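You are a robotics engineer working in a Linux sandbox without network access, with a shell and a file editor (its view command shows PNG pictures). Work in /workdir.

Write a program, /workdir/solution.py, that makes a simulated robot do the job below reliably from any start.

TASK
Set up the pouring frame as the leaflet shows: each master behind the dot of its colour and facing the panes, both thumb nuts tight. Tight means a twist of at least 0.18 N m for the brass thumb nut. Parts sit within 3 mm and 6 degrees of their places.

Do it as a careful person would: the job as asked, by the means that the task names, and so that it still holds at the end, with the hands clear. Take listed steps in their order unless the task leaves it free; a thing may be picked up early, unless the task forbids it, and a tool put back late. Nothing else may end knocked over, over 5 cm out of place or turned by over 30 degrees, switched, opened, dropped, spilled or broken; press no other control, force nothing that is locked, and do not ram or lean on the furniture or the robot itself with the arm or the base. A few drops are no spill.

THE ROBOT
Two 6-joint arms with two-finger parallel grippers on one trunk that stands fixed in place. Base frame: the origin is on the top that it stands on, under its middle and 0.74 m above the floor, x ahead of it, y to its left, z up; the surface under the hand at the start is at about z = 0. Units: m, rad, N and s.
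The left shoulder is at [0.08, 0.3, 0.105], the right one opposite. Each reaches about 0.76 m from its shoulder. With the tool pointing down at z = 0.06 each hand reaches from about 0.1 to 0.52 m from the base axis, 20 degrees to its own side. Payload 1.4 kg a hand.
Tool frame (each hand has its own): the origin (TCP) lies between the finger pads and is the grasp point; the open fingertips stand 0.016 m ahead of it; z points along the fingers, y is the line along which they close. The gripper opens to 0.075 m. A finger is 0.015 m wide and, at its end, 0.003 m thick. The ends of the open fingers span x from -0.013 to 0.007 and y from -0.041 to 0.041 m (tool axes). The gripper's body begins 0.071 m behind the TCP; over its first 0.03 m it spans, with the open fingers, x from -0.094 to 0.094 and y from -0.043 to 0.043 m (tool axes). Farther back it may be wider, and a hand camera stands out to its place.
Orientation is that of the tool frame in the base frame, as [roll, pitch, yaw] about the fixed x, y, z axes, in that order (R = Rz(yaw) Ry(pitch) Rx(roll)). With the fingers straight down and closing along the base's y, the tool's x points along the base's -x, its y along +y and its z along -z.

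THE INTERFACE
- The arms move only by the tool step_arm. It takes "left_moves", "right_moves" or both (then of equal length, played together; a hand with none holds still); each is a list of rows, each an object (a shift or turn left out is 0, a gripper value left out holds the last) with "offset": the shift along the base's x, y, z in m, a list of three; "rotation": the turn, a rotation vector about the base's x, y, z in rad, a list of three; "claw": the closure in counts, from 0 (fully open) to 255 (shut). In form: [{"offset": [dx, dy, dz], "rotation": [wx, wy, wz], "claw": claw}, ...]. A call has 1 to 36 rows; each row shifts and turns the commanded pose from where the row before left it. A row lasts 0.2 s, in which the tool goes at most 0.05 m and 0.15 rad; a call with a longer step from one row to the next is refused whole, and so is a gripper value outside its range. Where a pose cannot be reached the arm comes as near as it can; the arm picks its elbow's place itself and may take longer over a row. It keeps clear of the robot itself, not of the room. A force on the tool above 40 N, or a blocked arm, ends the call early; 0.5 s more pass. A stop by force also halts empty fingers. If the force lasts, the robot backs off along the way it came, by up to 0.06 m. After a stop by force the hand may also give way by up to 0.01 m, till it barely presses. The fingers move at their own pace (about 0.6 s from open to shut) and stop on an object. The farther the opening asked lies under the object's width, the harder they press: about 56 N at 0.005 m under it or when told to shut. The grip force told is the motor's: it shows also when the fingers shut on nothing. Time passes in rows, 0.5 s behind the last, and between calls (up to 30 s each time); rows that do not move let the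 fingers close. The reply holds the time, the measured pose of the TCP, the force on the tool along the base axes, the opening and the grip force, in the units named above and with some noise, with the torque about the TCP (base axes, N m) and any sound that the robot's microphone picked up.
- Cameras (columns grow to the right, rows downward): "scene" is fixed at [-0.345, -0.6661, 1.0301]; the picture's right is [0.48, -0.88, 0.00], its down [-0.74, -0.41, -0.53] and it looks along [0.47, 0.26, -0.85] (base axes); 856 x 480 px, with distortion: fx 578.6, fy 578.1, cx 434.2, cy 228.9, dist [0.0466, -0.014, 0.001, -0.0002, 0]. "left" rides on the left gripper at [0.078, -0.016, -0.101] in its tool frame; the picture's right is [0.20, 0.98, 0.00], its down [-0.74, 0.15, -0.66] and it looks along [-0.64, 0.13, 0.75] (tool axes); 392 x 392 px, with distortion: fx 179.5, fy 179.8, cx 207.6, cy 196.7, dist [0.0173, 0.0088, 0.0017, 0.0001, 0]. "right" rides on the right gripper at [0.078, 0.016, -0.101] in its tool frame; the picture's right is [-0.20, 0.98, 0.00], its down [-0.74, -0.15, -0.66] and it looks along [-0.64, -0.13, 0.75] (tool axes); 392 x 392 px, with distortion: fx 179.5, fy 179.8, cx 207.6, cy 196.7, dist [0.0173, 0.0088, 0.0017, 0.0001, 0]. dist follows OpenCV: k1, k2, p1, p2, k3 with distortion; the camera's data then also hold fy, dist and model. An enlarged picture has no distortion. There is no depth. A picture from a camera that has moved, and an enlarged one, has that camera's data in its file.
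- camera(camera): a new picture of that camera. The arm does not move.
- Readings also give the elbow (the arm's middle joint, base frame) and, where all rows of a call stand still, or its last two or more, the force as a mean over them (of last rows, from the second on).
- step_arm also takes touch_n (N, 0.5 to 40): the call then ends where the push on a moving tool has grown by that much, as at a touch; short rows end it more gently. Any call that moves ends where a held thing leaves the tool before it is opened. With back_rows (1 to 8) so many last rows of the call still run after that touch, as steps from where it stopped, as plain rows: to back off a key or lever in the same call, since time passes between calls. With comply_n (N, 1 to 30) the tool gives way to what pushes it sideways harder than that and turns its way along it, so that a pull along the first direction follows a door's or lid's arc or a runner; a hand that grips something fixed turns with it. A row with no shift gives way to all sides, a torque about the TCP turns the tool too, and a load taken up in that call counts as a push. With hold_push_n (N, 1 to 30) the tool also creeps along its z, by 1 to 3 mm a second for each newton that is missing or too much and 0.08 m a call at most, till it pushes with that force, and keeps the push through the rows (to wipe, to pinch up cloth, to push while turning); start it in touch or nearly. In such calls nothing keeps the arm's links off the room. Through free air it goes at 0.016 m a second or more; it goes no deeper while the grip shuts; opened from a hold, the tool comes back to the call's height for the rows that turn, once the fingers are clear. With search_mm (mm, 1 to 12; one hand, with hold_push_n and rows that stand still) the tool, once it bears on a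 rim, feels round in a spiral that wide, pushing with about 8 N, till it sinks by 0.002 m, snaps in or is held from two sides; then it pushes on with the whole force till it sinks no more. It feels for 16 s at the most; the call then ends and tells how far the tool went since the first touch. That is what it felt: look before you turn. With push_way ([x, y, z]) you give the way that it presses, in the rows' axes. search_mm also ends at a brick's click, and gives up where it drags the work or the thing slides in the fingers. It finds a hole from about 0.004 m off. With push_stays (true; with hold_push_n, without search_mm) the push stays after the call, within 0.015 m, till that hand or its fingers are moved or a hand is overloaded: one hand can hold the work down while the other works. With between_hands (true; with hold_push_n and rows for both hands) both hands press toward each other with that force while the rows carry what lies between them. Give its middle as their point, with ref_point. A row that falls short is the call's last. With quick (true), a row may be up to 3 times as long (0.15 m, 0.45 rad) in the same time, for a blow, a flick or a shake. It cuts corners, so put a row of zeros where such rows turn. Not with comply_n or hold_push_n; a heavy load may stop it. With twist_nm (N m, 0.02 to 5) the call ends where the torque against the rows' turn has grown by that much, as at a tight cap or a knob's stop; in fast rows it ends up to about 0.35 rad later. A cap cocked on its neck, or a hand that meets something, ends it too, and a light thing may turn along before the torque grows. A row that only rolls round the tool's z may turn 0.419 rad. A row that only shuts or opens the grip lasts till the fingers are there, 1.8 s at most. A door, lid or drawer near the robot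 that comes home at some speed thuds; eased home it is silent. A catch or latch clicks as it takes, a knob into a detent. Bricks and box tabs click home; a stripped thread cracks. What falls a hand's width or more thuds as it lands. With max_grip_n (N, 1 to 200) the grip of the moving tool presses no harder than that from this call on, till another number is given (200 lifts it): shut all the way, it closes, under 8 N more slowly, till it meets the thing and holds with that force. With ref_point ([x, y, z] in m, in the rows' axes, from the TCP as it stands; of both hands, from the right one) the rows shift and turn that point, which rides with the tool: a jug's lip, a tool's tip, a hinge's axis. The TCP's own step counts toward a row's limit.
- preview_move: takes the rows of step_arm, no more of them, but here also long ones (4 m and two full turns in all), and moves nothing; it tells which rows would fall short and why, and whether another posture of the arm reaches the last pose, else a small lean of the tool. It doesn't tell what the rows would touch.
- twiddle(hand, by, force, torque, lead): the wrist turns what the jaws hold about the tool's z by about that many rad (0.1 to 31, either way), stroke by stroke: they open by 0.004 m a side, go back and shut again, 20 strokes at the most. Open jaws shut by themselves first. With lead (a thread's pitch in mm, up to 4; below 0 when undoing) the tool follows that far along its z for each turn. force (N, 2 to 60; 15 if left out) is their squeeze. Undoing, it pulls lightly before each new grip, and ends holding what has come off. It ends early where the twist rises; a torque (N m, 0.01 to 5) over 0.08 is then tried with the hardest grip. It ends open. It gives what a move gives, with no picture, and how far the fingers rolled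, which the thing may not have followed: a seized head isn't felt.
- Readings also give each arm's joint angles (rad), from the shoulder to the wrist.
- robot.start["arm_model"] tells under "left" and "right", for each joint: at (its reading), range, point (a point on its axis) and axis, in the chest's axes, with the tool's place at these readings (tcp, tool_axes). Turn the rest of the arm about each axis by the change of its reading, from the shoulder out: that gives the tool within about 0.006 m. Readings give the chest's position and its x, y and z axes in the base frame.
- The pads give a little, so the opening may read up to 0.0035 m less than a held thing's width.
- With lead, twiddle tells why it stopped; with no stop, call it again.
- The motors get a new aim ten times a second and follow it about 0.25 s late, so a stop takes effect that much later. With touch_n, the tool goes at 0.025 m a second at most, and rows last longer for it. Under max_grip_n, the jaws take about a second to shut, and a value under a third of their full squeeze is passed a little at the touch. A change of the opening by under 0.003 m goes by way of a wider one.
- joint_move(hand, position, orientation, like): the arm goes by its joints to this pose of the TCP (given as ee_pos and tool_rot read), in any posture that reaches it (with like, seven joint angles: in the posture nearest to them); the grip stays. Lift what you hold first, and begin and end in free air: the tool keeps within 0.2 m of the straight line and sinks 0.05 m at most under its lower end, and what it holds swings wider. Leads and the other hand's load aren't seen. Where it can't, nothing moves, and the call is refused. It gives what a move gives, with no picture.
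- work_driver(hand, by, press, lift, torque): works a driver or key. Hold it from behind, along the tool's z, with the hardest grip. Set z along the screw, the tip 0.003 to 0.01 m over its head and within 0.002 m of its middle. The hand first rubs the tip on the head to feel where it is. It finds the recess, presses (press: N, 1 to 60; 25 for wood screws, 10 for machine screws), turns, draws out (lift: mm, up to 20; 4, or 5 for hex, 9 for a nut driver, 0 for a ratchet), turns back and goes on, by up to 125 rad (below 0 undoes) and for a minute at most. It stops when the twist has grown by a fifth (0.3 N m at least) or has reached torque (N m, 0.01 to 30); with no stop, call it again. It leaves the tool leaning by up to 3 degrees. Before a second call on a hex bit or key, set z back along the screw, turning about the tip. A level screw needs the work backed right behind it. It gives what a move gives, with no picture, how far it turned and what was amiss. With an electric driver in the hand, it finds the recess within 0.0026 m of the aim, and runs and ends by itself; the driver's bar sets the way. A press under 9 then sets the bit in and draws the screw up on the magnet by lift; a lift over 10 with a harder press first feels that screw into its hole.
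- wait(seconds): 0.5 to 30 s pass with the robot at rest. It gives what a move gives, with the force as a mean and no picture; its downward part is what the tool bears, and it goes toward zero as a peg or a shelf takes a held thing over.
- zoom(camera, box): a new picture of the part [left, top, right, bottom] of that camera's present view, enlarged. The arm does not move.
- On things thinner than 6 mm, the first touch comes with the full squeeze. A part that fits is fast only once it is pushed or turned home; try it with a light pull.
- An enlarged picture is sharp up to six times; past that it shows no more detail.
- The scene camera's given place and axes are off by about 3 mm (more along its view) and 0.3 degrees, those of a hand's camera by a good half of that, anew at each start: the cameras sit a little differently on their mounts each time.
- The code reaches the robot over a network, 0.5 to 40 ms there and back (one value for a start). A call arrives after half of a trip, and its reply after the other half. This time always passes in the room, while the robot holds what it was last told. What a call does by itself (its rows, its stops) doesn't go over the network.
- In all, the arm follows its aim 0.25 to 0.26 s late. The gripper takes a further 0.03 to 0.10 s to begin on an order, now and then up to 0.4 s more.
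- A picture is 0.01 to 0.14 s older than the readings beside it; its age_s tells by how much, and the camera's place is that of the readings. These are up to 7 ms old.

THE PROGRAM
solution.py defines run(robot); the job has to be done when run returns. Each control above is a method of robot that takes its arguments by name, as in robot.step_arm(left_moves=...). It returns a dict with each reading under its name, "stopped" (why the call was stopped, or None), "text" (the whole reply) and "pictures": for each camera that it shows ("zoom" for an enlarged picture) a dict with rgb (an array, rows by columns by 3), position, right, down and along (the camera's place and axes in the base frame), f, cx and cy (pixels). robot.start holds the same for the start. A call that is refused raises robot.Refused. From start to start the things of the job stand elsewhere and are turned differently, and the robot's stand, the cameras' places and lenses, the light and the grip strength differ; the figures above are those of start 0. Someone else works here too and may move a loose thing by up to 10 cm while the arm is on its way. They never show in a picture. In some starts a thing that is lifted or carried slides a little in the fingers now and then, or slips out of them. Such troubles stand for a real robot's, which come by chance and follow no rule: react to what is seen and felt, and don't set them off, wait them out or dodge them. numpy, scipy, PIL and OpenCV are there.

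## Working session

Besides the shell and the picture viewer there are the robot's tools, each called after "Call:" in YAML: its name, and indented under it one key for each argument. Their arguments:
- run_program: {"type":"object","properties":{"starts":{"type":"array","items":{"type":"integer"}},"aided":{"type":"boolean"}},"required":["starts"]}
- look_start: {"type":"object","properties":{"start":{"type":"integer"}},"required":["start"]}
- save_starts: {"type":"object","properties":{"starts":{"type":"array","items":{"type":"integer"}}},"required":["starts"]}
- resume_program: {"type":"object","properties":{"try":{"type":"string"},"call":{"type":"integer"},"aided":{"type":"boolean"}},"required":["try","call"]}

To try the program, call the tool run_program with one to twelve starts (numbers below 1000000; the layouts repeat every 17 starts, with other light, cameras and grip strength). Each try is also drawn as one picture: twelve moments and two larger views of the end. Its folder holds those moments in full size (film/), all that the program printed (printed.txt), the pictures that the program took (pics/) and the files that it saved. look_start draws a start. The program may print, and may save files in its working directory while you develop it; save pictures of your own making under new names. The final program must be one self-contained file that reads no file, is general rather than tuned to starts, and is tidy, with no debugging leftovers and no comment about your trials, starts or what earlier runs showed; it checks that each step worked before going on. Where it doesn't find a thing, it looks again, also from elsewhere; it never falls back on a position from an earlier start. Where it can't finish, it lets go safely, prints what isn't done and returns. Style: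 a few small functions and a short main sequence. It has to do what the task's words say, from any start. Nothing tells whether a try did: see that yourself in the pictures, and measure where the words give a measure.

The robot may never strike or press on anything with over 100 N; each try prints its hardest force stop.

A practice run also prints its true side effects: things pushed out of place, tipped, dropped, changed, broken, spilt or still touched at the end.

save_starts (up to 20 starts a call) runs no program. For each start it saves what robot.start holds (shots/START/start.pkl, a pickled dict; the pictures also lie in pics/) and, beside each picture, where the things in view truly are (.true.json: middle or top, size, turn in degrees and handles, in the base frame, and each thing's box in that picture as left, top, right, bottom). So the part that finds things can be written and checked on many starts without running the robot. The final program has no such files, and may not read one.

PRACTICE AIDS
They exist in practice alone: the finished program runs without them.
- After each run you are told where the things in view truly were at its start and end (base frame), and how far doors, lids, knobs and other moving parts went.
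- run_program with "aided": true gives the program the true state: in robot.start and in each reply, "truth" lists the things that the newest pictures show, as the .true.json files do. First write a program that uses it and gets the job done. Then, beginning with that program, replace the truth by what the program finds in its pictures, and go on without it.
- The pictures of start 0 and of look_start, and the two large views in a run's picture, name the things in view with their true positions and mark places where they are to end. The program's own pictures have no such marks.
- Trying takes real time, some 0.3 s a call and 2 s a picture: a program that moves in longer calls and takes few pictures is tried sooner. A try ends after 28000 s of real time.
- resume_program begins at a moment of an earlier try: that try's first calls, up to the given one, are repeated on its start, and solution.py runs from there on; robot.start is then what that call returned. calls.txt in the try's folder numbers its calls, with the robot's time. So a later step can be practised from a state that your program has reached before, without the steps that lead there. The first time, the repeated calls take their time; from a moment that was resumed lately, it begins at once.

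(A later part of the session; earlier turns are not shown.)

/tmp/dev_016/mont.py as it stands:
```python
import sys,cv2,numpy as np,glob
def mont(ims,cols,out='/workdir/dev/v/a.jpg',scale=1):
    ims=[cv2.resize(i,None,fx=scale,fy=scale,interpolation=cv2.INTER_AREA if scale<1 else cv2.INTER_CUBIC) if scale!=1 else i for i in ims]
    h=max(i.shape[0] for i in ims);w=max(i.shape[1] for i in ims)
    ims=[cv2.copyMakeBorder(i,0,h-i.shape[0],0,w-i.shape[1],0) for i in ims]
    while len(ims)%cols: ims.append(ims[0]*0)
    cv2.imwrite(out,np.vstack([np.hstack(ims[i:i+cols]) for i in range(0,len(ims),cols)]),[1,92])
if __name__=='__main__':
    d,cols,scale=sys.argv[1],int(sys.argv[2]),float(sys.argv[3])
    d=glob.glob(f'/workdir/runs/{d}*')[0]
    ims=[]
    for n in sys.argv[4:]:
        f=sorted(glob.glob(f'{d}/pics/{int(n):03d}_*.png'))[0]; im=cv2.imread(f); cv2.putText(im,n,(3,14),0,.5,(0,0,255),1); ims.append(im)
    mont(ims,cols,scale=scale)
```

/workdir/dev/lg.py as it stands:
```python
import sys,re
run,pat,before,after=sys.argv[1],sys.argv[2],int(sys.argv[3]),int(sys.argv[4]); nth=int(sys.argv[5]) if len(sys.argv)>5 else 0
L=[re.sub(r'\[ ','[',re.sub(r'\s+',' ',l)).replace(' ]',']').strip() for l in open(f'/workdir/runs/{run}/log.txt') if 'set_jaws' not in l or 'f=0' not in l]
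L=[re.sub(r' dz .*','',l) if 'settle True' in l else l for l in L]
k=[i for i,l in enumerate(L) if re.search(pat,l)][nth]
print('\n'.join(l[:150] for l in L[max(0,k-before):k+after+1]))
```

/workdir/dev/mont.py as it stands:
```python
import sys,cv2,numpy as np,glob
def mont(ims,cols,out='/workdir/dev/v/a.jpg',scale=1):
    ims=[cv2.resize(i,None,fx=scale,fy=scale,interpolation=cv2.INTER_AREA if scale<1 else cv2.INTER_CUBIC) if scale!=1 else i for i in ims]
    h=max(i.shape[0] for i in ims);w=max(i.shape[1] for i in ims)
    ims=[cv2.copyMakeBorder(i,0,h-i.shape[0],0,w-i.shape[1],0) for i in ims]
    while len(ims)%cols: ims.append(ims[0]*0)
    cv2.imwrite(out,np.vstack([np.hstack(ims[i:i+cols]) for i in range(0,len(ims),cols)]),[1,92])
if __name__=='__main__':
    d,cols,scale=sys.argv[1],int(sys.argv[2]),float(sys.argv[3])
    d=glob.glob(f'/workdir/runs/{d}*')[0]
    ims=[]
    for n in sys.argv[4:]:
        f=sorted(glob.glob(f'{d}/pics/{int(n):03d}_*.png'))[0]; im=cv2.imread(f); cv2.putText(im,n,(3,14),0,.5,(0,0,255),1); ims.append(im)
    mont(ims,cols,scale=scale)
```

```bash
cd /workdir; cat dev/y_aid.py; ls runs/017_start47 runs/017_start47/film | head -40; cat dev/mm.py
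```

```text
import json
NAMES={'sprue former':'former','band master':'gold','signet master':'silver','stone master':'copper','heart master':'teal','aluminium divider':'divider','clear pane':'pane','top plate':'plate','thumb nut':'nut'}
NAME = lambda shape: [k for k, v in list(globals().items()) + list(MASTERS.items()) if isinstance(v, Shape) and v.lines is shape.lines][0]
DUMP = open('matches.pkl', 'wb')
_match, NPIC, LAST, ROOM = match, [0], {}, []
def match(camera, shape, guesses, doubt, reach=0.0, screens=(), views=None):
    views = views or [camera.view(act(guesses[0], shape.points), reach + 4 * MM)]
    T, info, met = _match(camera, shape, guesses, doubt, reach, screens, views)
    name = NAME(shape)
    NPIC[0] += 1
    log('   #%d' % NPIC[0], camera.name, name, 'met %.2f' % met, dm(offset(guesses[0], T)).round(1) if len(guesses) < 9 else 'tilt %.0f' % (tilt_of(T) / DEG), 'at', (act(T, shape.middle) * 1e3).round())
    if views[0]: pickle.dump((name, cv2.imencode('.png', views[0].rgb)[1], views[0].f, views[0].centre, camera.eye, np.array(guesses), doubt, reach, [b.points for b in shape.solids], [(NAME(a), b) for a, b, _ in views[0].screens], T, met), DUMP); DUMP.flush()
    if views[0]: cv2.imwrite('m%03d.jpg' % NPIC[0], overlay(views[0], shape, inv(camera.eye) @ T))
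    return T, info, met
def traced(f, show=lambda *a: '', before=None):
    def g(*a, **k):
        if before: log(before(*a))
        try: r = f(*a, **k)
        except Trouble as e:
            if not hasattr(e, 'logged'): e.logged = 1; log('!! TROUBLE', e, 'in', f.__name__, 't', LAST.get('time_s'))
            raise
        s = show(r, *a)
        if s: log(' ', f.__name__, s)
        return r
    return g
_glide, MISSES = Arm.glide, []
def glide(self, T, *a, **k):
    r = _glide(self, T, *a, **k); MISSES.append('%+.1f' % ((self.pose - T)[2, 3] * 1e3)); return r
Arm.glide, _settle = glide, Arm.settle
def settle(self, *a): MISSES.clear(); return _settle(self, *a)
Arm.settle = traced(settle, lambda r, a, T, *_: '%s t=%.0f miss %s dz %s' % (r, a.reply['time_s'], dm(np.r_[offset(T, a.pose)[:3], (a.pose - T)[:3, 3]]).round(1), ' '.join(MISSES)))
Arm.set_jaws = traced(Arm.set_jaws, lambda r, a, w: '%.1f -> %.1f f=%.0f' % (w * 1e3, a.width * 1e3, a.reply[a.name + '_gripper_force']))
_follow = Arm.follow
def follow(self, path, pace=0.04, trust=1.0, **o):
    r = _follow(self, path, pace, trust, **o)
    if trust == 0 and self.load: log('    push', 'lag', (self.read - self.aim)[:3, 3] * 1e3, 'on frame', dm(offset(ROOM[0].frame.pose, self.load.pose))[3:])
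    if 'twist_nm' in o: log('    twist', o, r, self.reply[self.name + '_torque'])
    return r
Arm.follow = follow
def truth_line(room, part):
    tr = LAST.get('truth') or []
    for t in tr:
        if 'pouring frame' == t['name']: LAST['frame'] = truth_pose(t)
    tr = [t for t in tr if any(k in t['name'] and n == part.name for k, n in NAMES.items())]
    if not tr or 'frame' not in LAST: return ''
    top = act(part.pose, part.shape.points)[:, 2]
    mine = act(inv(room.frame.pose) @ part.pose, (part.shape.points.min(0) + part.shape.points.max(0)) / 2)
    t = min(tr, key=lambda t: norm(act(inv(LAST['frame']), t['centre']) - mine))
    return '%s true-believed %s tilt %d span %.0f/%.1f at %s' % (part.name, (act(inv(LAST['frame']), t['centre']) - mine) * 1e3, t['tilt'], np.ptp(t['foot_top_z']) * 1e3, np.ptp(top) * 1e3, (mine * 1e3).round())
locate_load = traced(locate_load, lambda r, room, arm: truth_line(room, arm.load))
confirm = traced(confirm, lambda r, room, arm, part: (truth_line(room, part) or part.name + ' ok') + ' mytilt %.1f' % (tilt_of(part.seat) / DEG))
pick = traced(pick, before=lambda room, arm, part, grip: '== %s %s %s lean %.0f w %.0f at %s t %s' % (part.name, part.pose[:3, 3], arm.name, np.degrees(np.arccos(-grip[0][2, 2])), grip[1] * 1e3, (act(grip[0], PINCH[:3, 3]) * 1e3).round(), LAST.get('time_s')))
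put_in = traced(put_in, before=lambda room, arm, place: '  put_in %s %s' % (place.holder and place.holder.name, place.seat[:3, 3] * 1e3))
stroke = traced(stroke, lambda r, arm, nut, tools, *a: '%s n=%d lean %.0f ended %s t %s' % (arm.name, len(tools), np.degrees(np.arccos(-tools[0][2, 2])), r and round(np.degrees(r)), LAST.get('time_s')))
height_error = traced(height_error, lambda r, room, arm, part: '%.1f %s' % (r * 1e3, truth_line(room, part)))
fit_one, tighten, empty_hands, move = traced(fit_one), traced(tighten, before=lambda *a: '== tighten'), traced(empty_hands), traced(move)
def save(room, tag):
    st = dict(things=[(t.name, t.met, None if t.holder is None else (t.holder.name), t.seat, t.anchor) for t in room.things], back=room.back, dots=room.dots,
              arms=[(a.truth.sightings, a.truth.x, a.mount, a.aim) for a in room.arms])
    pickle.dump(st, open(f'state_{tag}.pkl', 'wb'))
def found(room):
    for t in room.things:
        if not t.holder: log('  found', t.name, '%.2f' % t.met, None if t.seat is None else ((act(t.pose, t.shape.middle) * 1e3).round(), round(tilt_of(t.pose) / DEG)))
    return 't %s' % LAST.get('time_s')
survey = traced(survey, lambda r, room: (save(room, 'survey'), log('DOTS', room.dots), found(room))[2])
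look_again = traced(look_again, lambda r, room: found(room))
class Watch:
    def __init__(s, r): s.r, s.start, s.Refused = r, r.start, r.Refused
    def __getattr__(s, n):
        def f(**k):
            r = getattr(s.r, n)(**k)
            LAST.update({k: r[k] for k in ('time_s', 'truth') if r.get(k)})
            for t in r.get('truth') or []:
                if t['tilt'] > 12 and not any(a.load for a in ROOM[0].arms) and LAST.get(t['name']) != t['centre']:
                    LAST[t['name']] = t['centre']; log('  TRUTH', t['name'], t['centre'], t['tilt'], t['yaw'])
            if r.get('stopped'): log('  STOP', r['stopped'])
            odd = {k: v for k, v in r.items() if n == 'step_arm' and not k.startswith(('left_', 'right_', 'chest')) and 'joints allow' not in k and k not in ('text', 'pictures', 'truth', 'time_s', 'stopped')}
            if odd: log('  NOTE', str(odd)[:200])
            return r
        return f
_run, _Room = run, Room.__init__
def _init(self, robot): _Room(self, robot); ROOM.append(self)
Room.__init__ = _init
def run(robot):
    _run(Watch(robot)); save(ROOM[0], 'end'); log('END', LAST.get('time_s'))
runs/017_start47:
calls.txt
film
film.png
log.txt
m001.jpg
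m002.jpg
m003.jpg
m004.jpg
m005.jpg
m006.jpg
m007.jpg
m008.jpg
m009.jpg
m010.jpg
m011.jpg
m012.jpg
m013.jpg
m014.jpg
m015.jpg
m016.jpg
m017.jpg
m018.jpg
m019.jpg
m020.jpg
m021.jpg
m022.jpg
m023.jpg
m024.jpg
m025.jpg
m026.jpg
m027.jpg
m028.jpg
m029.jpg
m030.jpg
m031.jpg
m032.jpg
m033.jpg
m034.jpg
m035.jpg
import sys,cv2,glob
from mont import mont
ims=[]
for n in sys.argv[3:]:
    if '_' in n: d=glob.glob(f'/workdir/runs/{n}')[0]; continue
    im=cv2.imread(f'{d}/m{int(n):03d}.jpg'); im=cv2.resize(im,None,fx=392/im.shape[0],fy=392/im.shape[0]); c=(im.shape[1]-392)//2; im=im[:,c:c+392].copy(); cv2.putText(im,d.split('start')[1]+':'+n,(3,14),0,.5,(0,0,255),1); ims.append(im)
mont(ims,int(sys.argv[1]),scale=float(sys.argv[2]))
```

```bash
cd /workdir; cat runs/017_start48/printed.txt | cut -c1-200 | head -30; python3 dev/lg.py 017_start48 'missed' 30 4 0
```

```text
Trying again, as the fingers missed the former.
Trying again, as the fingers missed the former.
Trying again, as the fingers missed the former.
Trying again, as the fingers missed the former.
Trying again, as the fingers missed the former.
Not done: the four formers and the steps after it, as the fingers missed the former.
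locate_load former true-believed [-0.92 -0.25 -2.14] tilt 1 span 22/22.2 at [-1. -23. 65.]
settle True t=465 miss [0.1 -0.2 0.2 1.1 -0.7 1.6]
#84 right FRAME met 0.85 [0.1 -0.2 -0. 0.3 -0.3 1.1] at [328. 166. 19.]
#85 right FORMER met 0.95 [0. -0.2 -0. -0.1 0. 0.7] at [331. 139. 37.]
locate_load former true-believed [-2.31 -0.97 -1.15] tilt 0 span 22/22.0 at [2. -26. 36.]
settle True t=469 miss [-0.1 -0. -0. -0.2 0.6 -0.1]
push lag [0.05 0.77 2.53] on frame [0.04 -24.07 12.56]
push lag [0.17 0.34 3.91] on frame [0.19 -24.42 8.86]
push lag [0.17 0.34 3.91] on frame [0.19 -24.42 8.86]
#86 right FRAME met 0.87 [-0.1 -0. 0. 0.3 -0.2 -0.] at [328. 166. 17.]
#87 right FORMER met 0.47 [-0.8 0.5 0.2 0.6 0.5 0.6] at [329. 141. 21.]
#88 right FRAME met 0.86 [-0. 0.2 -0.1 0.2 -0.3 0.1] at [328. 166. 18.]
#89 right FORMER met 1.00 [-0.1 0.1 -0.2 0.2 0.2 0.1] at [329. 141. 20.]
confirm former true-believed [-0.26 0.68 -0.1] tilt 0 span 22/22.0 at [0. -25. 20.] mytilt 0.2
== former [0.05 -0.17 0.] left lean 15 w 16 at [0. 0. 15.] t 481.1
#90 left FORMER met 1.00 [0.3 -0. 0.3 2.3 0.9 0.5] at [55. -165. 11.]
settle True t=512 miss [-0.1 -0. -0.2 -0.4 -0.2 0.4]
#91 left FORMER met 1.00 [0.2 -0.1 0.1 0.8 -0.4 0.6] at [56. -165. 12.]
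settle True t=513 miss [0. 0.1 -0.1 -0.6 0.4 0.]
NOTE {'left hand out of reach, approached as far as the arm can': "row 2 (row 2: the arm would meet the robot's body; short by 0.005 m and 0.0 rad)"}
NOTE {'left hand out of reach, approached as far as the arm can': "row 1 (row 1: the arm would meet the robot's body; short by 0.008 m and 0.0 rad)"}
NOTE {'left hand out of reach, approached as far as the arm can': "row 1 (row 1: the arm would meet the robot's body; short by 0.008 m and 0.0 rad)"}
NOTE {'left hand out of reach, approached as far as the arm can': "row 1 (row 1: the arm would meet the robot's body; short by 0.008 m and 0.0 rad)"}
NOTE {'left hand out of reach, approached as far as the arm can': "row 1 (row 1: the arm would meet the robot's body; short by 0.008 m and 0.0 rad)"}
NOTE {'left hand out of reach, approached as far as the arm can': "row 1 (row 1: the arm would meet the robot's body; short by 0.008 m and 0.0 rad)"}
NOTE {'left hand out of reach, approached as far as the arm can': "row 1 (row 1: the arm would meet the robot's body; short by 0.008 m and 0.0 rad)"}
NOTE {'left hand out of reach, approached as far as the arm can': "row 1 (row 1: the arm would meet the robot's body; short by 0.008 m and 0.0 rad)"}
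NOTE {'left hand out of reach, approached as far as the arm can': "row 1 (row 1: the arm would meet the robot's body; short by 0.008 m and 0.0 rad)"}
NOTE {'left hand out of reach, approached as far as the arm can': "row 1 (row 1: the arm would meet the robot's body; short by 0.008 m and 0.0 rad)"}
settle False t=521 miss [0.1 0.1 -0.2 0.1 1. 7.8] dz +7.6 +7.9 +7.9 +7.9 +7.9 +7.8 +7.8 +7.8 +7.8 +7.8
!! TROUBLE the fingers missed the former in pick t 523.3
#92 right FORMER met 1.00 [-0. -0.1 0.1 0.6 -0.9 0.5] at [56. -164. 11.]
found frame 1.00 (array([328., 166., 18.]), 0)
found master board 0.98 (array([272., -77., 6.]), 0)
found divider board 0.85 (array([253., 373., 7.]), 0)
```

```bash
cd /workdir; grep -n "robot's body" runs/0*/log.txt | cut -d: -f1 | uniq -c; grep -c . runs/017_start48/calls.txt; grep -n "512\.\|513\.\|514\." runs/017_start48/calls.txt | cut -c1-260 | head
```

```text
     59 runs/017_start48/log.txt
     30 runs/017_start50/log.txt
384
191:191 512.0 s step_arm
192:192 512.0 s zoom
193:193 513.2 s step_arm
194:194 514.2 s step_arm
195:195 514.9 s step_arm
```

View /workdir/runs/017_start48/film.png

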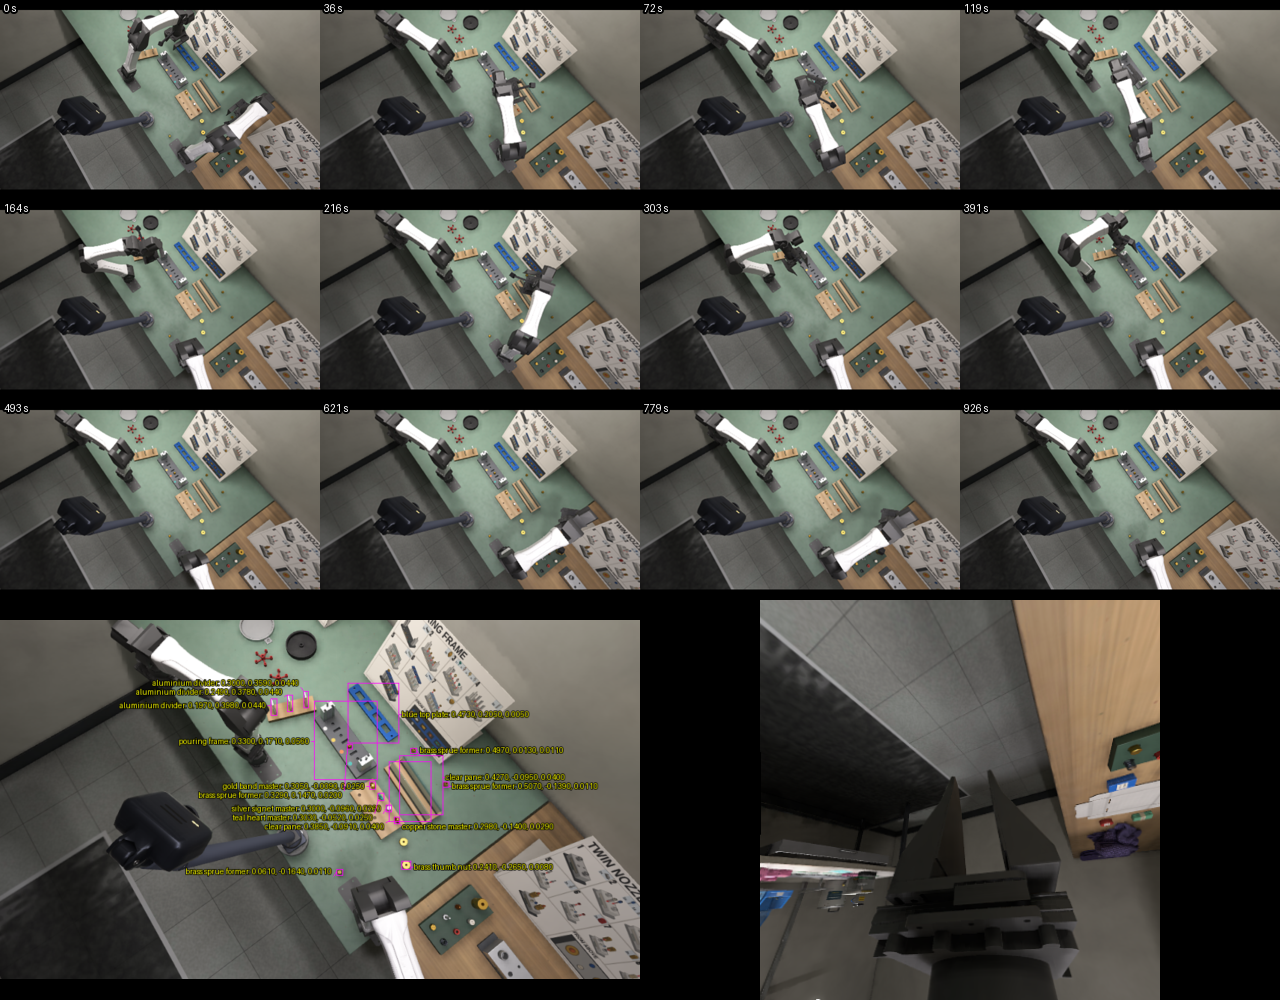

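```bash
cd /workdir/dev; cat lib.py | head -60; cd ..; python3 dev/lg.py 017_start50 "robot's body" 25 3 0
```

```text
import sys,os,pickle; sys.path.insert(0,'/workdir/dev')
from build import src,ALL
from mont import mont
os.chdir('/tmp'); exec(src(ALL+['z_util'])); os.chdir('/workdir')
def mkview(rgb,f,c,T): return View(dict(rgb=rgb,f=f,cx=c[0],cy=c[1],right=T[:3,0],down=T[:3,1],along=T[:3,2],position=T[:3,3]))
def stream(path):
    with open(path,'rb') as f:
        n=0
        while True:
            try: r=pickle.load(f)
            except EOFError: return
            n+=1
            name,png,ff,c,eye,guess,doubt,reach,turns,screens,T,met=r
            yield dict(n=n,name=name,png=png,f=ff,c=c,eye=eye,guess=guess,doubt=doubt,reach=reach,turns=turns,screens=screens,T=T,met=met)
def sview(r):
    v=mkview(cv2.imdecode(r['png'],1),r['f'],r['c'],r['eye']); v.screens=[((globals().get(a) or MASTERS[a]),b,MM) for a,b in r['screens']]; return v
def room_from(run,tag='survey',robot=None):
    st=pickle.load(open(f'/workdir/runs/{run}/state_{tag}.pkl','rb'))
    start=pickle.load(open('/workdir/shots/%d/start.pkl'%(int(run.split('start')[1])%17),'rb'))
    robot=robot(start) if robot else type('R',(),dict(start=start))
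    room=Room(robot); room.back,room.dots=st['back'],st['dots']
    for t,(n,met,h,seat,anchor) in zip(room.things,st['things']):
        t.met,t.seat,t.anchor=met,seat,anchor; t.holder=None if h is None else [x for x in room.things+room.arms if x.name==h][0]
    for t in room.things:
        if t.holder and 'board' in t.holder.name: t.home=Place(t.holder,t.anchor,.011)
    for a,(si,x,m,aim) in zip(room.arms,st['arms']): a.truth.sightings,a.mount=si,m; a.truth.adopt(x)
    return room
import glob,json
def wides(run):
    for p in sorted(glob.glob(f'runs/{run}/pics/*_zoom.json')):
        j=json.load(open(p))
        if j['f']<215 or j['f']<640 and j['position'][2]>.9:
            j['rgb']=cv2.imread(p[:-4]+'png')[:,:,::-1].copy(); yield p,View(j)
class Cam:
    def __init__(s,r): s.eye=r['eye']
    def screens(s): return []
def rematch(r,shape,guesses,doubt,reach):
    v=sview(r); scr=[(a,r['eye']@b) for a,b,_ in v.screens]
    return match(Cam(r),shape,guesses,doubt,reach,scr,[v])
def crop(r,sh,T,size=.024,px=300):
    v=sview(r); C=inv(r['eye'])@T; c=v.pixels(act(C,sh.middle)); h=v.f*size/norm(act(C,sh.middle)); k=int(np.ceil(px/2/h))
    return [cv2.resize(cv2.getRectSubPix(im,(int(2*h*k),)*2,tuple(c*k)),(px,px)) for im in (cv2.resize(v.rgb[:,:,::-1].copy(),None,fx=k,fy=k,interpolation=cv2.INTER_CUBIC),overlay(v,sh,C,k))]
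#95 right FORMER met 0.94 [-0. -0.9 -0. 0. -0.1 1.] at [302. 189. 36.]
locate_load former true-believed [-0.2 -0.3 0.24] tilt 1 span 22/22.0 at [0. 24. 36.]
settle True t=662 miss [0.2 0. -0.1 0.4 -0.2 0.3]
push lag [2. 1.7 5.41] on frame [1.86 27.19 16.07]
push lag [2.43 2.45 8.59] on frame [2.19 28.09 15.81]
push lag [2.44 2.63 9.77] on frame [2.19 28.41 15.81]
push lag [3.44 4.22 10.27] on frame [2.96 30.35 15.74]
push lag [3.64 5.42 10.57] on frame [2.87 31.65 16.02]
push lag [0.86 -0.69 -0.52] on frame [0.79 24.42 25.48]
#96 right FRAME met 0.87 [-0.2 0.3 0.1 -1.7 0.2 0.4] at [296. 167. 18.]
#97 right FORMER met 0.97 [-0. -0.8 -0. 0. -0.1 1.] at [303. 189. 37.]
locate_load former true-believed [-0.25 -0.31 0.57] tilt 1 span 23/22.1 at [3. 24. 36.]
settle True t=694 miss [0.1 0. -0.1 -0. 0.8 0.9]
#98 right FRAME met 0.86 [-0.2 0.2 0. -1. -0.1 0.2] at [297. 166. 18.]
#99 right FORMER met 0.93 [-0. -0.8 -0. 0. -0.1 1.] at [300. 191. 37.]
locate_load former true-believed [-0.53 -0.87 0.02] tilt 1 span 22/22.0 at [-1. 26. 37.]
settle True t=700 miss [0. -0. -0.1 -0.5 -0.3 -0.4]
push lag [0.02 1.61 4.89] on frame [-0.19 26.77 14.8]
push lag [0.97 0.75 4.96] on frame [0.94 26.03 10.84]
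push lag [1.17 0.64 4.71] on frame [1.17 25.91 9.83]
#100 right FRAME met 0.90 [-0.1 0.3 -0. -0.5 -0.2 0.7] at [297. 166. 18.]
#101 right FORMER met 0.94 [-0.2 0.1 -0.6 0.1 0.3 0.] at [301. 190. 21.]
confirm former true-believed [0.12 -0.18 -0.03] tilt 0 span 22/22.0 at [-0. 25. 20.] mytilt 0.2
== former [0.15 -0.3 0.] right lean 15 w 16 at [0. 0. 15.] t 706.6
#102 right FORMER met 0.99 [-0.3 -0.1 -0.1 1.6 -3.1 1.5] at [149. -304. 12.]
NOTE {'right hand out of reach, approached as far as the arm can': "row 1 (row 1: the arm would meet the robot's body; short by 0.012 m and 0.017 rad)
NOTE {'right hand out of reach, approached as far as the arm can': "row 1 (row 1: the arm would meet the robot's body; short by 0.012 m and 0.017 rad)
NOTE {'right hand out of reach, approached as far as the arm can': "row 1 (row 1: the arm would meet the robot's body; short by 0.012 m and 0.017 rad)
NOTE {'right hand out of reach, approached as far as the arm can': "row 1 (row 1: the arm would meet the robot's body; short by 0.012 m and 0.017 rad)
```

```bash
cd /workdir; for s in 50 34 37 35 47; do echo "--- $s"; grep -E "^==|confirm|TROUBLE|STOP|TRUTH" runs/017_start$s/log.txt | sed -E 's/ +/ /g' | cut -c1-140 | head -42 | awk 'NR>0' | grep -v "former true" | grep -v "== former" ; done
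```

```text
--- 50
!! TROUBLE the fingers missed the former in pick t 741.2
== silver [ 0.19 -0.02 0.01] left lean 8 w 11 at [ 0. 0. 33.] t 805.4
 confirm silver true-believed [0.73 0.57 0.42] tilt 0 span 41/41.2 at [ 0. 75. 43.] mytilt 0.4
== gold [0.19 0.07 0. ] left lean 8 w 9 at [ 0. 0. 32.] t 901.6
 confirm gold true-believed [-0.39 -0.02 -0.27] tilt 0 span 40/40.3 at [ 0. 25. 42.] mytilt 0.5
== copper [ 0.18 -0.06 0.01] left lean 8 w 22 at [ 0. 0. 28.] t 948.5
 confirm copper true-believed [-0.18 0.19 0.46] tilt 0 span 47/47.1 at [ 0. -25. 46.] mytilt 0.6
== teal [0.19 0.03 0. ] left lean 30 w 6 at [ 0. 0. 32.] t 995.5
 confirm teal true-believed [-0.58 0.02 0.7 ] tilt 0 span 39/38.9 at [ 1. -75. 41.] mytilt 0.8
== divider [0.24 0.41 0. ] left lean 8 w 6 at [ 0. 0. 67.] t 1041.3
 confirm divider true-believed [ 0.52 0.44 -0.01] tilt 0 span 80/79.7 at [ -1. -50. 46.] mytilt 0.1
== divider [0.29 0.4 0. ] left lean 8 w 6 at [ 0. 0. 67.] t 1108.5
 confirm divider true-believed [-0.19 0.36 -0.14] tilt 0 span 80/79.7 at [ 0. -0. 46.] mytilt 0.2
== divider [0.18 0.41 0. ] left lean 0 w 6 at [ 0. 0. 66.] t 1151.2
 confirm divider true-believed [ 2.02 -0.51 0.06] tilt 0 span 80/79.6 at [-1. 50. 46.] mytilt 0.1
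== pane [ 0.44 -0.1 0.01] left lean 23 w 4 at [ -0. -75. 63.] t 1198.0
!! TROUBLE the pane does not go in in put_in t 1661.8
!! TROUBLE there is no room for the hand at the pane in put_in t 1662.6
!! TROUBLE there is no room for the hand at the pane in put_in t 1663.4
!! TROUBLE there is no room for the hand at the pane in put_in t 1664.2
!! TROUBLE there is no room for the hand at the pane in put_in t 1664.9
!! TROUBLE there is no room for the hand at the pane in put_in t 1665.9
!! TROUBLE there is no room for the hand at the pane in put_in t 1666.7
--- 34
 TRUTH brass sprue former [0.423, -0.741, 0.012] 13 -13.0
== silver [ 0.26 -0.59 0.01] right lean 30 w 11 at [ 0. 0. 35.] t 647.6
 confirm silver true-believed [-0.12 -0.28 0.81] tilt 0 span 41/41.5 at [ 0. 75. 42.] mytilt 2.3
== gold [ 0.26 -0.51 0. ] right lean 8 w 9 at [ 0. 0. 32.] t 722.6
 confirm gold true-believed [ 0.4 -0.08 -0.23] tilt 5 span 42/40.4 at [ 1. 24. 42.] mytilt 3.1
== copper [ 0.26 -0.64 0.01] right lean 8 w 22 at [ 0. 0. 28.] t 756.4
 confirm copper true-believed [-0.1 -0.98 0.59] tilt 0 span 47/47.1 at [ -0. -25. 45.] mytilt 0.7
== teal [ 0.26 -0.55 0. ] right lean 0 w 6 at [ 0. 0. 30.] t 809.5
 confirm teal true-believed [ 0.47 -0.44 0.56] tilt 5 span 39/39.1 at [ 2. -75. 41.] mytilt 4.7
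== teal [ 0.27 -0.34 0.02] right lean 0 w 6 at [ 0. 0. 30.] t 867.6
 confirm teal true-believed [-0.17 -0.17 0.54] tilt 0 span 39/38.8 at [ 0. -75. 41.] mytilt 0.6
== divider [ 0.28 -0.07 0. ] right lean 15 w 6 at [ 0. 0. 68.] t 912.6
 confirm divider true-believed [ 0.44 -0.98 -0.11] tilt 0 span 80/79.7 at [ -0. -50. 46.] mytilt 0.1
== divider [ 0.39 -0.06 0. ] right lean 15 w 6 at [ 0. 0. 68.] t 963.2
 confirm divider true-believed [ 0.94 -0.14 -0.13] tilt 0 span 80/79.6 at [ 0. 0. 46.] mytilt 0.2
== divider [ 0.33 -0.07 0. ] right lean 15 w 6 at [ 0. 0. 68.] t 1006.3
 confirm divider true-believed [ 0.86 -0.03 -0.02] tilt 0 span 80/79.7 at [-0. 50. 46.] mytilt 0.2
== pane [ 0.35 -0.59 0.01] right lean 30 w 4 at [ 0. 75. 64.] t 1056.8
 TRUTH clear pane [0.276, -0.276, 0.086] 22 92.0
 confirm pane true-believed [ 0.99 -11.95 35. ] tilt 22 span 141/70.0 at [14. 0. 51.] mytilt 0.2
== pane [ 0.4 -0.6 -0. ] right lean 30 w 4 at [ 0. 75. 64.] t 1147.5
 TRUTH clear pane [0.277, -0.276, 0.086] 22 92.0
 confirm pane true-believed [-0.31 0.62 0.31] tilt 0 span 70/71.2 at [-15. 0. 51.] mytilt 0.4
== plate [ 0.38 -0.33 0. ] right lean 8 w 44 at [ 0. 25. 7.] t 1312.0
 STOP stopped in row 1 (right hand): the force on the tool passed its limit at 43 N (the readings are from after the stop); the commanded po
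 STOP stopped in row 1 (right hand): the force on the tool passed its limit at 44 N (the readings are from after the stop); the commanded po
 STOP stopped in row 1 (right hand): the force on the tool passed its limit at 41 N (the readings are from after the stop); the commanded po
 STOP stopped in row 1 (right hand): the force on the tool passed its limit at 43 N (the readings are from after the stop); the commanded po
!! TROUBLE the frame is not where it was seen in put_in t 1447.2
!! TROUBLE there is no room for the hand at the plate in put_in t 1449.9
!! TROUBLE there is no room for the hand at the plate in put_in t 1451.4
!! TROUBLE there is no room for the hand at the plate in put_in t 1453.1
!! TROUBLE there is no room for the hand at the plate in put_in t 1454.9
!! TROUBLE there is no room for the hand at the plate in put_in t 1456.4
--- 37
== silver [ 0.33 -0.22 0.01] right lean 30 w 11 at [ 0. 0. 35.] t 568.6
 confirm silver true-believed [-0.13 0.06 0.17] tilt 0 span 41/41.4 at [ 1. 75. 43.] mytilt 1.4
== gold [ 0.33 -0.14 0. ] right lean 15 w 9 at [ 0. 0. 33.] t 621.2
 confirm gold true-believed [ 0.66 0.44 -0.14] tilt 0 span 40/40.3 at [ 0. 25. 42.] mytilt 1.0
== copper [ 0.33 -0.27 0. ] right lean 23 w 22 at [ 0. 0. 29.] t 672.4
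 confirm copper true-believed [0.62 0.15 0.59] tilt 5 span 49/47.2 at [ 1. -26. 45.] mytilt 3.3
== teal [ 0.33 -0.18 0.01] right lean 8 w 6 at [ 0. 0. 30.] t 714.9
 confirm teal true-believed [0.47 0.62 0.57] tilt 0 span 39/38.8 at [ -0. -75. 41.] mytilt 0.3
== divider [0.36 0.27 0. ] left lean 15 w 6 at [ 0. 0. 68.] t 761.2
 confirm divider true-believed [0.72 0.45 0.06] tilt 0 span 80/79.6 at [-1. 1. 46.] mytilt 0.1
== divider [0.31 0.29 0. ] left lean 15 w 6 at [ 0. 0. 68.] t 823.4
 confirm divider true-believed [ 0.87 -0.18 0.08] tilt 0 span 80/79.7 at [ -1. -50. 46.] mytilt 0.3
== divider [0.25 0.3 0. ] left lean 8 w 6 at [ 0. 0. 67.] t 868.4
 confirm divider true-believed [ 0.13 -0.18 0.02] tilt 0 span 80/79.7 at [-1. 50. 46.] mytilt 0.3
== pane [ 0.41 -0.2 0.01] right lean 23 w 4 at [ -0. -75. 63.] t 945.0
 confirm pane true-believed [0.83 0.32 0.04] tilt 0 span 70/69.9 at [14. -0. 51.] mytilt 0.3
== pane [ 0.45 -0.2 0.01] right lean 23 w 4 at [ -0. -68. 63.] t 1012.7
 STOP stopped in row 1 (right hand): the force on the tool passed its limit at 40 N (the readings are from after the stop); the commanded po
!! TROUBLE the pane is not where it was put in confirm t 1437.3
!! TROUBLE a pane is not found in fit_one t 1440.0
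!! TROUBLE a pane is not found in fit_one t 1441.6
!! TROUBLE a pane is not found in fit_one t 1443.1
!! TROUBLE a pane is not found in fit_one t 1444.6
!! TROUBLE a pane is not found in fit_one t 1446.1
--- 35
 TRUTH brass sprue former [0.418, 0.068, 0.01] 47 -24.0
!! TROUBLE the former is not where it was seen in pick t 561.9
 STOP stopped in row 15 (right hand): the held thing left the tool; the commanded pose is now the measured one
!! TROUBLE the former slipped out of the fingers in move t 612.1
 TRUTH brass sprue former [0.177, -0.202, 0.008] 90 165.0
!! TROUBLE no hand can bring the former to its place in fit_one t 656.2
!! TROUBLE no hand can bring the former to its place in fit_one t 683.0
!! TROUBLE no hand can bring the former to its place in fit_one t 707.5
!! TROUBLE no hand can bring the former to its place in fit_one t 734.0
--- 47
== silver [ 0.2 -0.53 0.01] right lean 30 w 11 at [ 0. 0. 35.] t 716.5
 confirm silver true-believed [-0.81 -0.18 0.12] tilt 4 span 43/41.6 at [-0. 76. 43.] mytilt 3.5
== gold [ 0.22 -0.45 0. ] right lean 8 w 9 at [ 0. 0. 32.] t 770.1
 confirm gold true-believed [ 0.26 0.83 -0.18] tilt 0 span 40/40.3 at [ 0. 25. 42.] mytilt 0.8
== copper [ 0.19 -0.58 0.01] right lean 8 w 22 at [ 0. 0. 28.] t 831.8
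 confirm copper true-believed [-0.17 0.66 0.61] tilt 0 span 47/47.1 at [ -1. -25. 45.] mytilt 1.0
== teal [ 0.21 -0.49 0. ] right lean 0 w 6 at [ 0. 0. 30.] t 870.9
 TRUTH teal heart master [0.296, -0.306, 0.035] 93 -14.0
 TRUTH teal heart master [0.293, -0.309, 0.033] 107 -99.0
!! TROUBLE the teal is not where it was put in confirm t 980.5
!! TROUBLE a teal is not found in fit_one t 1216.8
!! TROUBLE a teal is not found in fit_one t 1461.4
!! TROUBLE a teal is not found in fit_one t 1727.3
!! TROUBLE a teal is not found in fit_one t 2000.7
!! TROUBLE a teal is not found in fit_one t 2265.7
```

```bash
cd /workdir; python3 dev/lg.py 017_start50 '== pane' 0 62 0
```

```text
== pane [0.44 -0.1 0.01] left lean 23 w 4 at [-0. -75. 63.] t 1198.0
#193 left PANE_BOARD met 0.89 [-0.3 0. 0.1 -0.2 0.2 0.9] at [455. -91. 8.]
settle True t=1210 miss [-0. -0.1 0.2 0.6 -0.6 -0.]
#194 left PANE_BOARD met 0.92 [-0.2 -0.2 -0.1 0.2 0.1 1.5] at [455. -91. 8.]
settle True t=1213 miss [0. 0.1 -0. -0.4 -0.1 -0.4]
settle True t=1215 miss [0.1 0.1 -0. 0.1 -0. 0.8]
set_jaws 0.0 -> 3.3 f=54
#195 left PANE met 0.75 [-0.1 0.2 -0.8 1.1 -0.7 -1.] at [432. -92. 77.]
locate_load pane true-believed [-1.5 0.65 -0.02] tilt 1 span 70/70.7 at [157. -247. 77.]
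put_in frame [-14.4 0. 16.]
#196 left FRAME met 0.91 [-0.2 -0.2 -0.2 1.3 0.1 0.9] at [299. 166. 18.]
#197 left PANE met 0.85 [0.1 0.1 -0. 0. -0.6 -0.7] at [285. 168. 145.]
locate_load pane true-believed [-0.17 -0.23 -0.51] tilt 1 span 72/70.2 at [-14. -0. 144.]
settle True t=1234 miss [-0.2 -0.1 0.1 -0.6 0.1 0.2]
#198 left FRAME met 0.93 [-0.1 -0.1 0.1 0.9 0.4 0.9] at [299. 167. 18.]
#199 left PANE met 0.48 [-0.2 0. -0.1 0.2 -0.4 -0.4] at [284. 168. 132.]
#200 left PANE met 0.63 [-8.5 -0.5 0.7 -0.1 -9.3 -4.4] at [285. 172. 128.]
locate_load pane true-believed [-0.11 -2.89 3.79] tilt 0 span 71/98.6 at [-14. 3. 126.]
settle True t=1241 miss [0.1 -0.1 -0.3 -0.2 0.1 -0.5]
push lag [1.02 -0.31 0.23] on frame [-13.21 -0.39 81.99]
push lag [0.46 0.09 -0.14] on frame [-14.12 -0.21 73.15]
push lag [0.2 -1.91 1.04] on frame [-14.12 -2.66 66.04]
push lag [-0.66 -5. 5.18] on frame [-13.73 -7.01 63.97]
push lag [-0.54 -5.3 6.17] on frame [-13.34 -7.64 61.83]
push lag [-0.63 -5.5 6.53] on frame [-13.42 -7.83 59.62]
push lag [-0.61 -5.2 6.44] on frame [-13.25 -7.68 57.51]
push lag [-0.8 -5.2 5.51] on frame [-13.58 -7.71 54.33]
push lag [-0.98 -5.2 5.9] on frame [-13.59 -7.74 51.51]
push lag [-0.67 -5.3 6.03] on frame [-13.46 -7.77 48.83]
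push lag [-0.75 -5.19 6.1] on frame [-13.55 -7.69 46.24]
push lag [-0.74 -5.19 5.6] on frame [-13.54 -7.68 43.14]
push lag [-0.72 -4.79 6.] on frame [-13.52 -7.29 40.45]
push lag [-0.6 -4.99 5.38] on frame [-13.5 -7.44 37.15]
push lag [-1.08 -5.39 4.36] on frame [-14.02 -8. 33.04]
push lag [-1.06 -5.49 6.83] on frame [-13.98 -8.1 31.24]
push lag [-1.24 -5.19 9.45] on frame [-13.47 -7.88 30.96]
push lag [-0.63 -6.19 10.66] on frame [-12.88 -9.07 31.33]
push lag [-0.82 -6.39 11.69] on frame [-12.87 -9.52 31.62]
push lag [1.25 -3.02 -1.2] on frame [-12.14 -3.79 95.99]
#201 left FRAME met 0.95 [0.1 -0.1 -0. -0.1 0.4 0.1] at [298. 167. 18.]
#202 left PANE met 0.26 [0.1 -0.4 -0.2 1. 0.2 -0.1] at [285. 165. 132.]
#203 left PANE met 0.56 [2.9 -3.1 -0.3 5.1 19. 0.7] at [282. 148. 133.]
locate_load pane true-believed [-0.57 -5.63 21.33] tilt 22 span 142/72.9 at [-11. -3. 132.]
settle True t=1286 miss [-0.1 0.3 0.1 -0.4 0.4 -0.4]
#204 left FRAME met 0.96 [0. -0.1 -0.2 0.4 -0.3 0.6] at [298. 166. 18.]
#205 left PANE met 0.40 [0.1 -0.2 0.5 -0.6 0.1 0.1] at [284. 169. 130.]
#206 left PANE met 0.32 [-3.5 -0.2 -0.1 0.5 0.5 -3.2] at [283. 166. 127.]
locate_load pane true-believed [-0.4 -5.97 21.21] tilt 21 span 138/70.9 at [-15. 1. 129.]
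settle True t=1291 miss [0. 0. -0.1 0.2 -0.2 0.3]
push lag [-0.5 -0.51 0.01] on frame [-15.03 -0.62 82.56]
push lag [0.15 0.09 0.24] on frame [-14.38 0.03 73.88]
push lag [0.59 0.19 0.14] on frame [-13.86 0.17 65.07]
push lag [0.23 -0. -0.24] on frame [-14.22 -0.07 55.86]
push lag [0.18 0.3 0.46] on frame [-14.24 0.27 47.26]
push lag [-0.37 -0.3 -0.32] on frame [-14.89 -0.44 38.06]
push lag [-0.52 -1. 2.07] on frame [-14.7 -1.58 31.69]
push lag [-0.38 -0.29 6.55] on frame [-13.98 -1.23 29.64]
push lag [-1.16 -1.49 8.56] on frame [-14.63 -2.64 29.39]
push lag [-0.95 -1.49 9.7] on frame [-13.58 -3.09 29.67]
push lag [-0.75 -2.19 11.16] on frame [-13.1 -3.69 29.8]
push lag [-1.04 -2.49 11.81] on frame [-13.16 -4.43 30.09]
push lag [-0.76 -1.92 -1.7] on frame [-14.46 -3. 95.71]
#207 left FRAME met 0.96 [0. -0.1 -0. 0.1 0.1 0.6] at [298. 166. 18.]
```

```bash
cd /workdir; python3 dev/lg.py 017_start34 '== pane' 0 48 0
```

```text
== pane [0.35 -0.59 0.01] right lean 30 w 4 at [0. 75. 64.] t 1056.8
#236 right PANE_BOARD met 0.94 [0.2 -0. -0.4 0.3 2.5 0.4] at [376. -592. 7.]
settle True t=1070 miss [-0.1 -0.1 0.2 0.7 0.6 0.3]
#237 right PANE_BOARD met 0.82 [0.4 1. -0. -3.7 7.5 -5.9] at [380. -599. 1.]
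settle True t=1080 miss [0.1 0. -0.1 -0.5 0.6 -2.2]
settle True t=1083 miss [0.1 0. -0. -0.3 0.9 -0.1]
set_jaws 0.0 -> 3.5 f=56
#238 right PANE met 0.50 [-0. -1.7 0.2 1.2 -0.1 -1.7] at [354. -596. 74.]
#239 right PANE met 0.94 [-0.4 -0.3 -0. -0. -6.1 7.2] at [354. -590. 83.]
locate_load pane true-believed [-2.08 1.5 -1.52] tilt 1 span 71/70.7 at [80. -325. 83.]
put_in frame [14.4 0. 16.]
#240 right FRAME met 0.95 [-0.1 -0.1 -0.2 0.7 -1.7 1.5] at [264. -270. 19.]
#241 right PANE met 0.85 [-0.8 0.2 -0.4 -1.1 -0.9 1.9] at [280. -273. 147.]
locate_load pane true-believed [1.62 -3.79 -0.88] tilt 1 span 70/72.2 at [13. -1. 145.]
settle True t=1102 miss [-0.2 -0.1 -0.1 0.3 0.4 0.1]
#242 right FRAME met 0.90 [-0.1 0. -0.2 0.8 -1.4 1.4] at [264. -270. 19.]
#243 right PANE met 0.83 [-0.8 0.2 -0.4 -1.1 -0.9 1.8] at [281. -271. 132.]
locate_load pane true-believed [2.09 -3.96 -1.01] tilt 1 span 73/69.9 at [15. 0. 130.]
settle True t=1110 miss [-0. 0.1 -0.1 0.3 -0.1 0.4]
push lag [0.26 -0.38 4.68] on frame [14.95 -0.73 87.48]
push lag [0.55 -1.02 7.24] on frame [15.34 -1.63 86.11]
push lag [0.75 -2.85 4.32] on frame [15.61 -3.58 80.61]
push lag [1.34 -3.29 6.4] on frame [16.05 -4.17 78.27]
push lag [0.84 -2.71 5.19] on frame [15.67 -3.67 74.68]
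push lag [0.94 -2.54 5.52] on frame [15.73 -3.44 71.22]
push lag [1.04 -2.18 6.01] on frame [15.84 -3.06 68.32]
push lag [0.83 -2.5 6.81] on frame [15.37 -3.36 66.2]
push lag [0.83 -2.32 5.72] on frame [15.37 -3.18 62.99]
push lag [1.13 -2.35 5.53] on frame [15.67 -3.23 59.6]
push lag [0.73 -2.28 6.03] on frame [15.27 -3.12 56.69]
push lag [0.62 -2.31 5.53] on frame [15.14 -3.2 53.35]
push lag [0.62 -2.54 5.85] on frame [15.14 -3.42 50.26]
push lag [0.62 -2.47 6.05] on frame [15.14 -3.34 47.36]
push lag [0.72 -2.29 6.15] on frame [15.07 -3.16 44.55]
push lag [0.42 -2.62 7.16] on frame [14.75 -3.46 42.74]
push lag [0.32 -1.74 4.47] on frame [14.6 -1.76 36.26]
push lag [0.52 -1.38 5.58] on frame [14.8 -1.89 33.47]
push lag [1.02 -1.71 6.48] on frame [15.15 -2.31 31.07]
push lag [0.82 -1.33 6.07] on frame [14.99 -1.92 28.19]
push lag [1.02 -1.46 7.56] on frame [15.01 -2.04 26.78]
push lag [-0.18 -2.48 4.17] on frame [14. -2.89 20.82]
push lag [0.02 -1.42 6.43] on frame [14.39 -1.8 18.94]
TRUTH clear pane [0.276, -0.276, 0.086] 22 92.0
#244 right FRAME met 0.94 [-0. -0. -0.3 0.3 -0.3 0.4] at [263. -268. 18.]
#245 right PANE met 0.30 [0.5 -1.3 -0.4 -0.1 0.1 0.1] at [280. -271. 52.]
#246 right FRAME met 0.92 [0.1 0.3 -0.1 -0.3 -1.3 -2.] at [263. -270. 15.]
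#247 right PANE met 0.74 [-0.2 0. 0.9 0. 0. 0.] at [280. -271. 49.]
confirm pane true-believed [0.99 -11.95 35.] tilt 22 span 141/70.0 at [14. 0. 51.] mytilt 0.2
== pane [0.4 -0.6 -0.] right lean 30 w 4 at [0. 75. 64.] t 1147.5
```

```bash
cd /workdir; python3 dev/lg.py 017_start37 '== pane' 0 75 1
```

```text
== pane [0.45 -0.2 0.01] right lean 23 w 4 at [-0. -68. 63.] t 1012.7
NOTE {'right hand out of reach, approached as far as the arm can': 'row 16 (row 16: joint 4 at its end (1 is at the shoulder); short by 0.009 m and 0.
#177 right PANE_BOARD met 0.97 [0. -0.1 -0.1 -0.8 1. 0.] at [435. -201. 7.]
settle True t=1026 miss [-0.1 -0.1 0.3 0. 0.5 -0.3]
#178 right PANE_BOARD met 0.91 [0.1 -0.1 0.1 0.8 -1. 0.6] at [435. -201. 7.]
settle True t=1030 miss [0. -0. -0.2 -0. -1. 0.]
settle True t=1032 miss [0.1 -0.1 -0.1 0.2 -0.2 0.9]
set_jaws 0.0 -> 3.2 f=57
#179 right PANE met 0.68 [-0.3 0.7 0.2 -1.2 -1.2 -0.9] at [453. -200. 63.]
#180 right PANE met 0.90 [-3.7 0.6 -0.3 -0.7 -6.3 -6.] at [454. -203. 58.]
locate_load pane true-believed [2.48 6.75 5.32] tilt 0 span 70/83.0 at [128. -270. 58.]
put_in frame [-14.4 0. 16.]
#181 right FRAME met 0.95 [-0. 0.1 0. -0.4 -0. 0.9] at [336. 76. 18.]
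#182 right PANE met 0.67 [0.7 -0.2 -0.4 1. 1.3 1.2] at [326. 72. 173.]
#183 right PANE met 0.75 [3.4 -0.6 0.2 0.5 4.3 6.3] at [326. 73. 178.]
locate_load pane true-believed [-0.96 3.29 4.51] tilt 3 span 79/69.9 at [-12. -2. 171.]
settle True t=1047 miss [-0.2 0.1 -0.1 -0.5 0.2 -0.4]
#184 right FRAME met 0.97 [-0. 0.1 0.2 -1.5 0.2 0.5] at [335. 77. 18.]
#185 right PANE met 0.75 [0.8 0.1 -0.4 0.7 1. 1.] at [323. 74. 131.]
#186 right PANE met 0.79 [4.5 -0.6 0.4 0.4 6. 6.9] at [323. 77. 136.]
locate_load pane true-believed [-0.85 3.24 5.37] tilt 3 span 79/69.7 at [-14. -1. 130.]
settle True t=1055 miss [-0.1 -0.2 0. -0.1 0.3 0.1]
push lag [0.24 1.33 0.34] on frame [-14.79 1.5 82.77]
push lag [1.97 3.06 0.88] on frame [-12.68 3.89 75.31]
push lag [2.21 4.7 4.97] on frame [-12.35 6.94 73.13]
push lag [2.42 5.93 6.65] on frame [-12.4 8.8 72.01]
push lag [1.73 7.07 7.62] on frame [-13.52 10.49 70.98]
push lag [1.95 7.92 7.4] on frame [-13.25 12.19 69.27]
push lag [1.95 8.01 8.29] on frame [-13.33 12.16 69.27]
push lag [1.85 8.29 9.33] on frame [-13.5 12.39 69.36]
push lag [2.16 9.98 8.76] on frame [-13.43 14.53 68.55]
push lag [2.07 8.53 9.37] on frame [-13.3 13.14 66.98]
push lag [-1.52 0.3 -0.72] on frame [-16.92 1.21 96.67]
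#187 right FRAME met 0.96 [-0. 0. 0.1 -1. -0.2 0.7] at [335. 76. 18.]
#188 right PANE met 0.76 [0.4 -0. -0.7 1. 0.7 0.8] at [322. 75. 132.]
locate_load pane true-believed [-1.05 3.6 6.77] tilt 5 span 86/71.4 at [-16. 1. 131.]
settle True t=1097 miss [-0.1 0.2 -0.2 -0.3 -0.3 -0.2]
#189 right FRAME met 0.96 [-0. 0.1 0.1 -1.1 -0.1 0.3] at [335. 76. 18.]
#190 right PANE met 0.77 [0.8 0.2 -0.6 0.8 0.9 0.9] at [323. 74. 131.]
locate_load pane true-believed [-1.08 4.18 6.06] tilt 4 span 83/70.2 at [-15. -1. 130.]
settle True t=1100 miss [-0.1 0. 0.2 -0. -0. -0.3]
push lag [0.28 0.41 -0.2] on frame [-14.55 0.07 81.16]
push lag [1.01 1.92 1.2] on frame [-13.78 1.96 73.59]
push lag [1.45 4.17 5.35] on frame [-13.58 5.68 71.63]
push lag [1.26 5.5 6.74] on frame [-13.54 7.64 70.4]
push lag [1.08 6.05 7.3] on frame [-13.9 9.02 69.24]
push lag [0.98 6.12 8.19] on frame [-14.02 9.11 69.04]
push lag [1.89 7.3 7.59] on frame [-12.79 10.9 67.99]
push lag [1.8 8.85 7.66] on frame [-13.49 13.09 66.29]
push lag [1.8 8.74 8.13] on frame [-13.48 12.99 66.29]
push lag [1.8 8.62 8.43] on frame [-13.29 12.9 65.62]
push lag [2.01 8.89 8.52] on frame [-13.14 13.49 64.46]
push lag [2.02 9.14 7.64] on frame [-13.46 13.8 61.18]
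push lag [2.03 9.13 8.03] on frame [-13.46 13.8 61.18]
push lag [1.93 9.11 8.53] on frame [-13.21 13.41 60.1]
push lag [1.94 8.78 6.83] on frame [-13.31 13.2 57.04]
push lag [1.94 8.76 8.09] on frame [-13.31 13.2 57.04]
push lag [1.45 8.74 8.29] on frame [-13.32 12.92 55.88]
push lag [1.56 8.4 7.74] on frame [-13.26 12.1 52.8]
push lag [1.46 8.39 8.37] on frame [-13.52 12.21 53.07]
push lag [1.37 8.37 7.64] on frame [-13.46 12.39 51.77]
push lag [1.28 7.73 5.87] on frame [-13.29 11.45 47.13]
push lag [1.29 7.68 8.12] on frame [-13.29 11.45 47.03]
push lag [1.3 7.26 6.52] on frame [-13.07 10.95 44.26]
push lag [1.2 7.23 8.03] on frame [-13.18 11. 44.15]
push lag [1.11 7.41 7.61] on frame [-13.41 10.64 41.8]
push lag [1.43 6.35 4.26] on frame [-13.3 9.67 35.93]
push lag [1.45 6.38 7.91] on frame [-13.31 9.77 35.53]
push lag [0.66 6.25 5.41] on frame [-13.53 8.98 30.81]
push lag [0.57 6.3 8.35] on frame [-13.72 9.2 30.88]
push lag [0.98 6.18 4.62] on frame [-13.54 9.31 26.5]
push lag [1.1 6.01 7.65] on frame [-13.42 9.2 25.8]
push lag [0.21 5.68 9.34] on frame [-14.11 9.03 26.07]
push lag [-0.09 4.66 10.09] on frame [-14.48 7.9 26.07]
push lag [0.21 3.66 10.49] on frame [-14.54 6.83 26.38]
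push lag [-3.38 -1.1 -3.45] on frame [-18.93 -1.07 93.]
```

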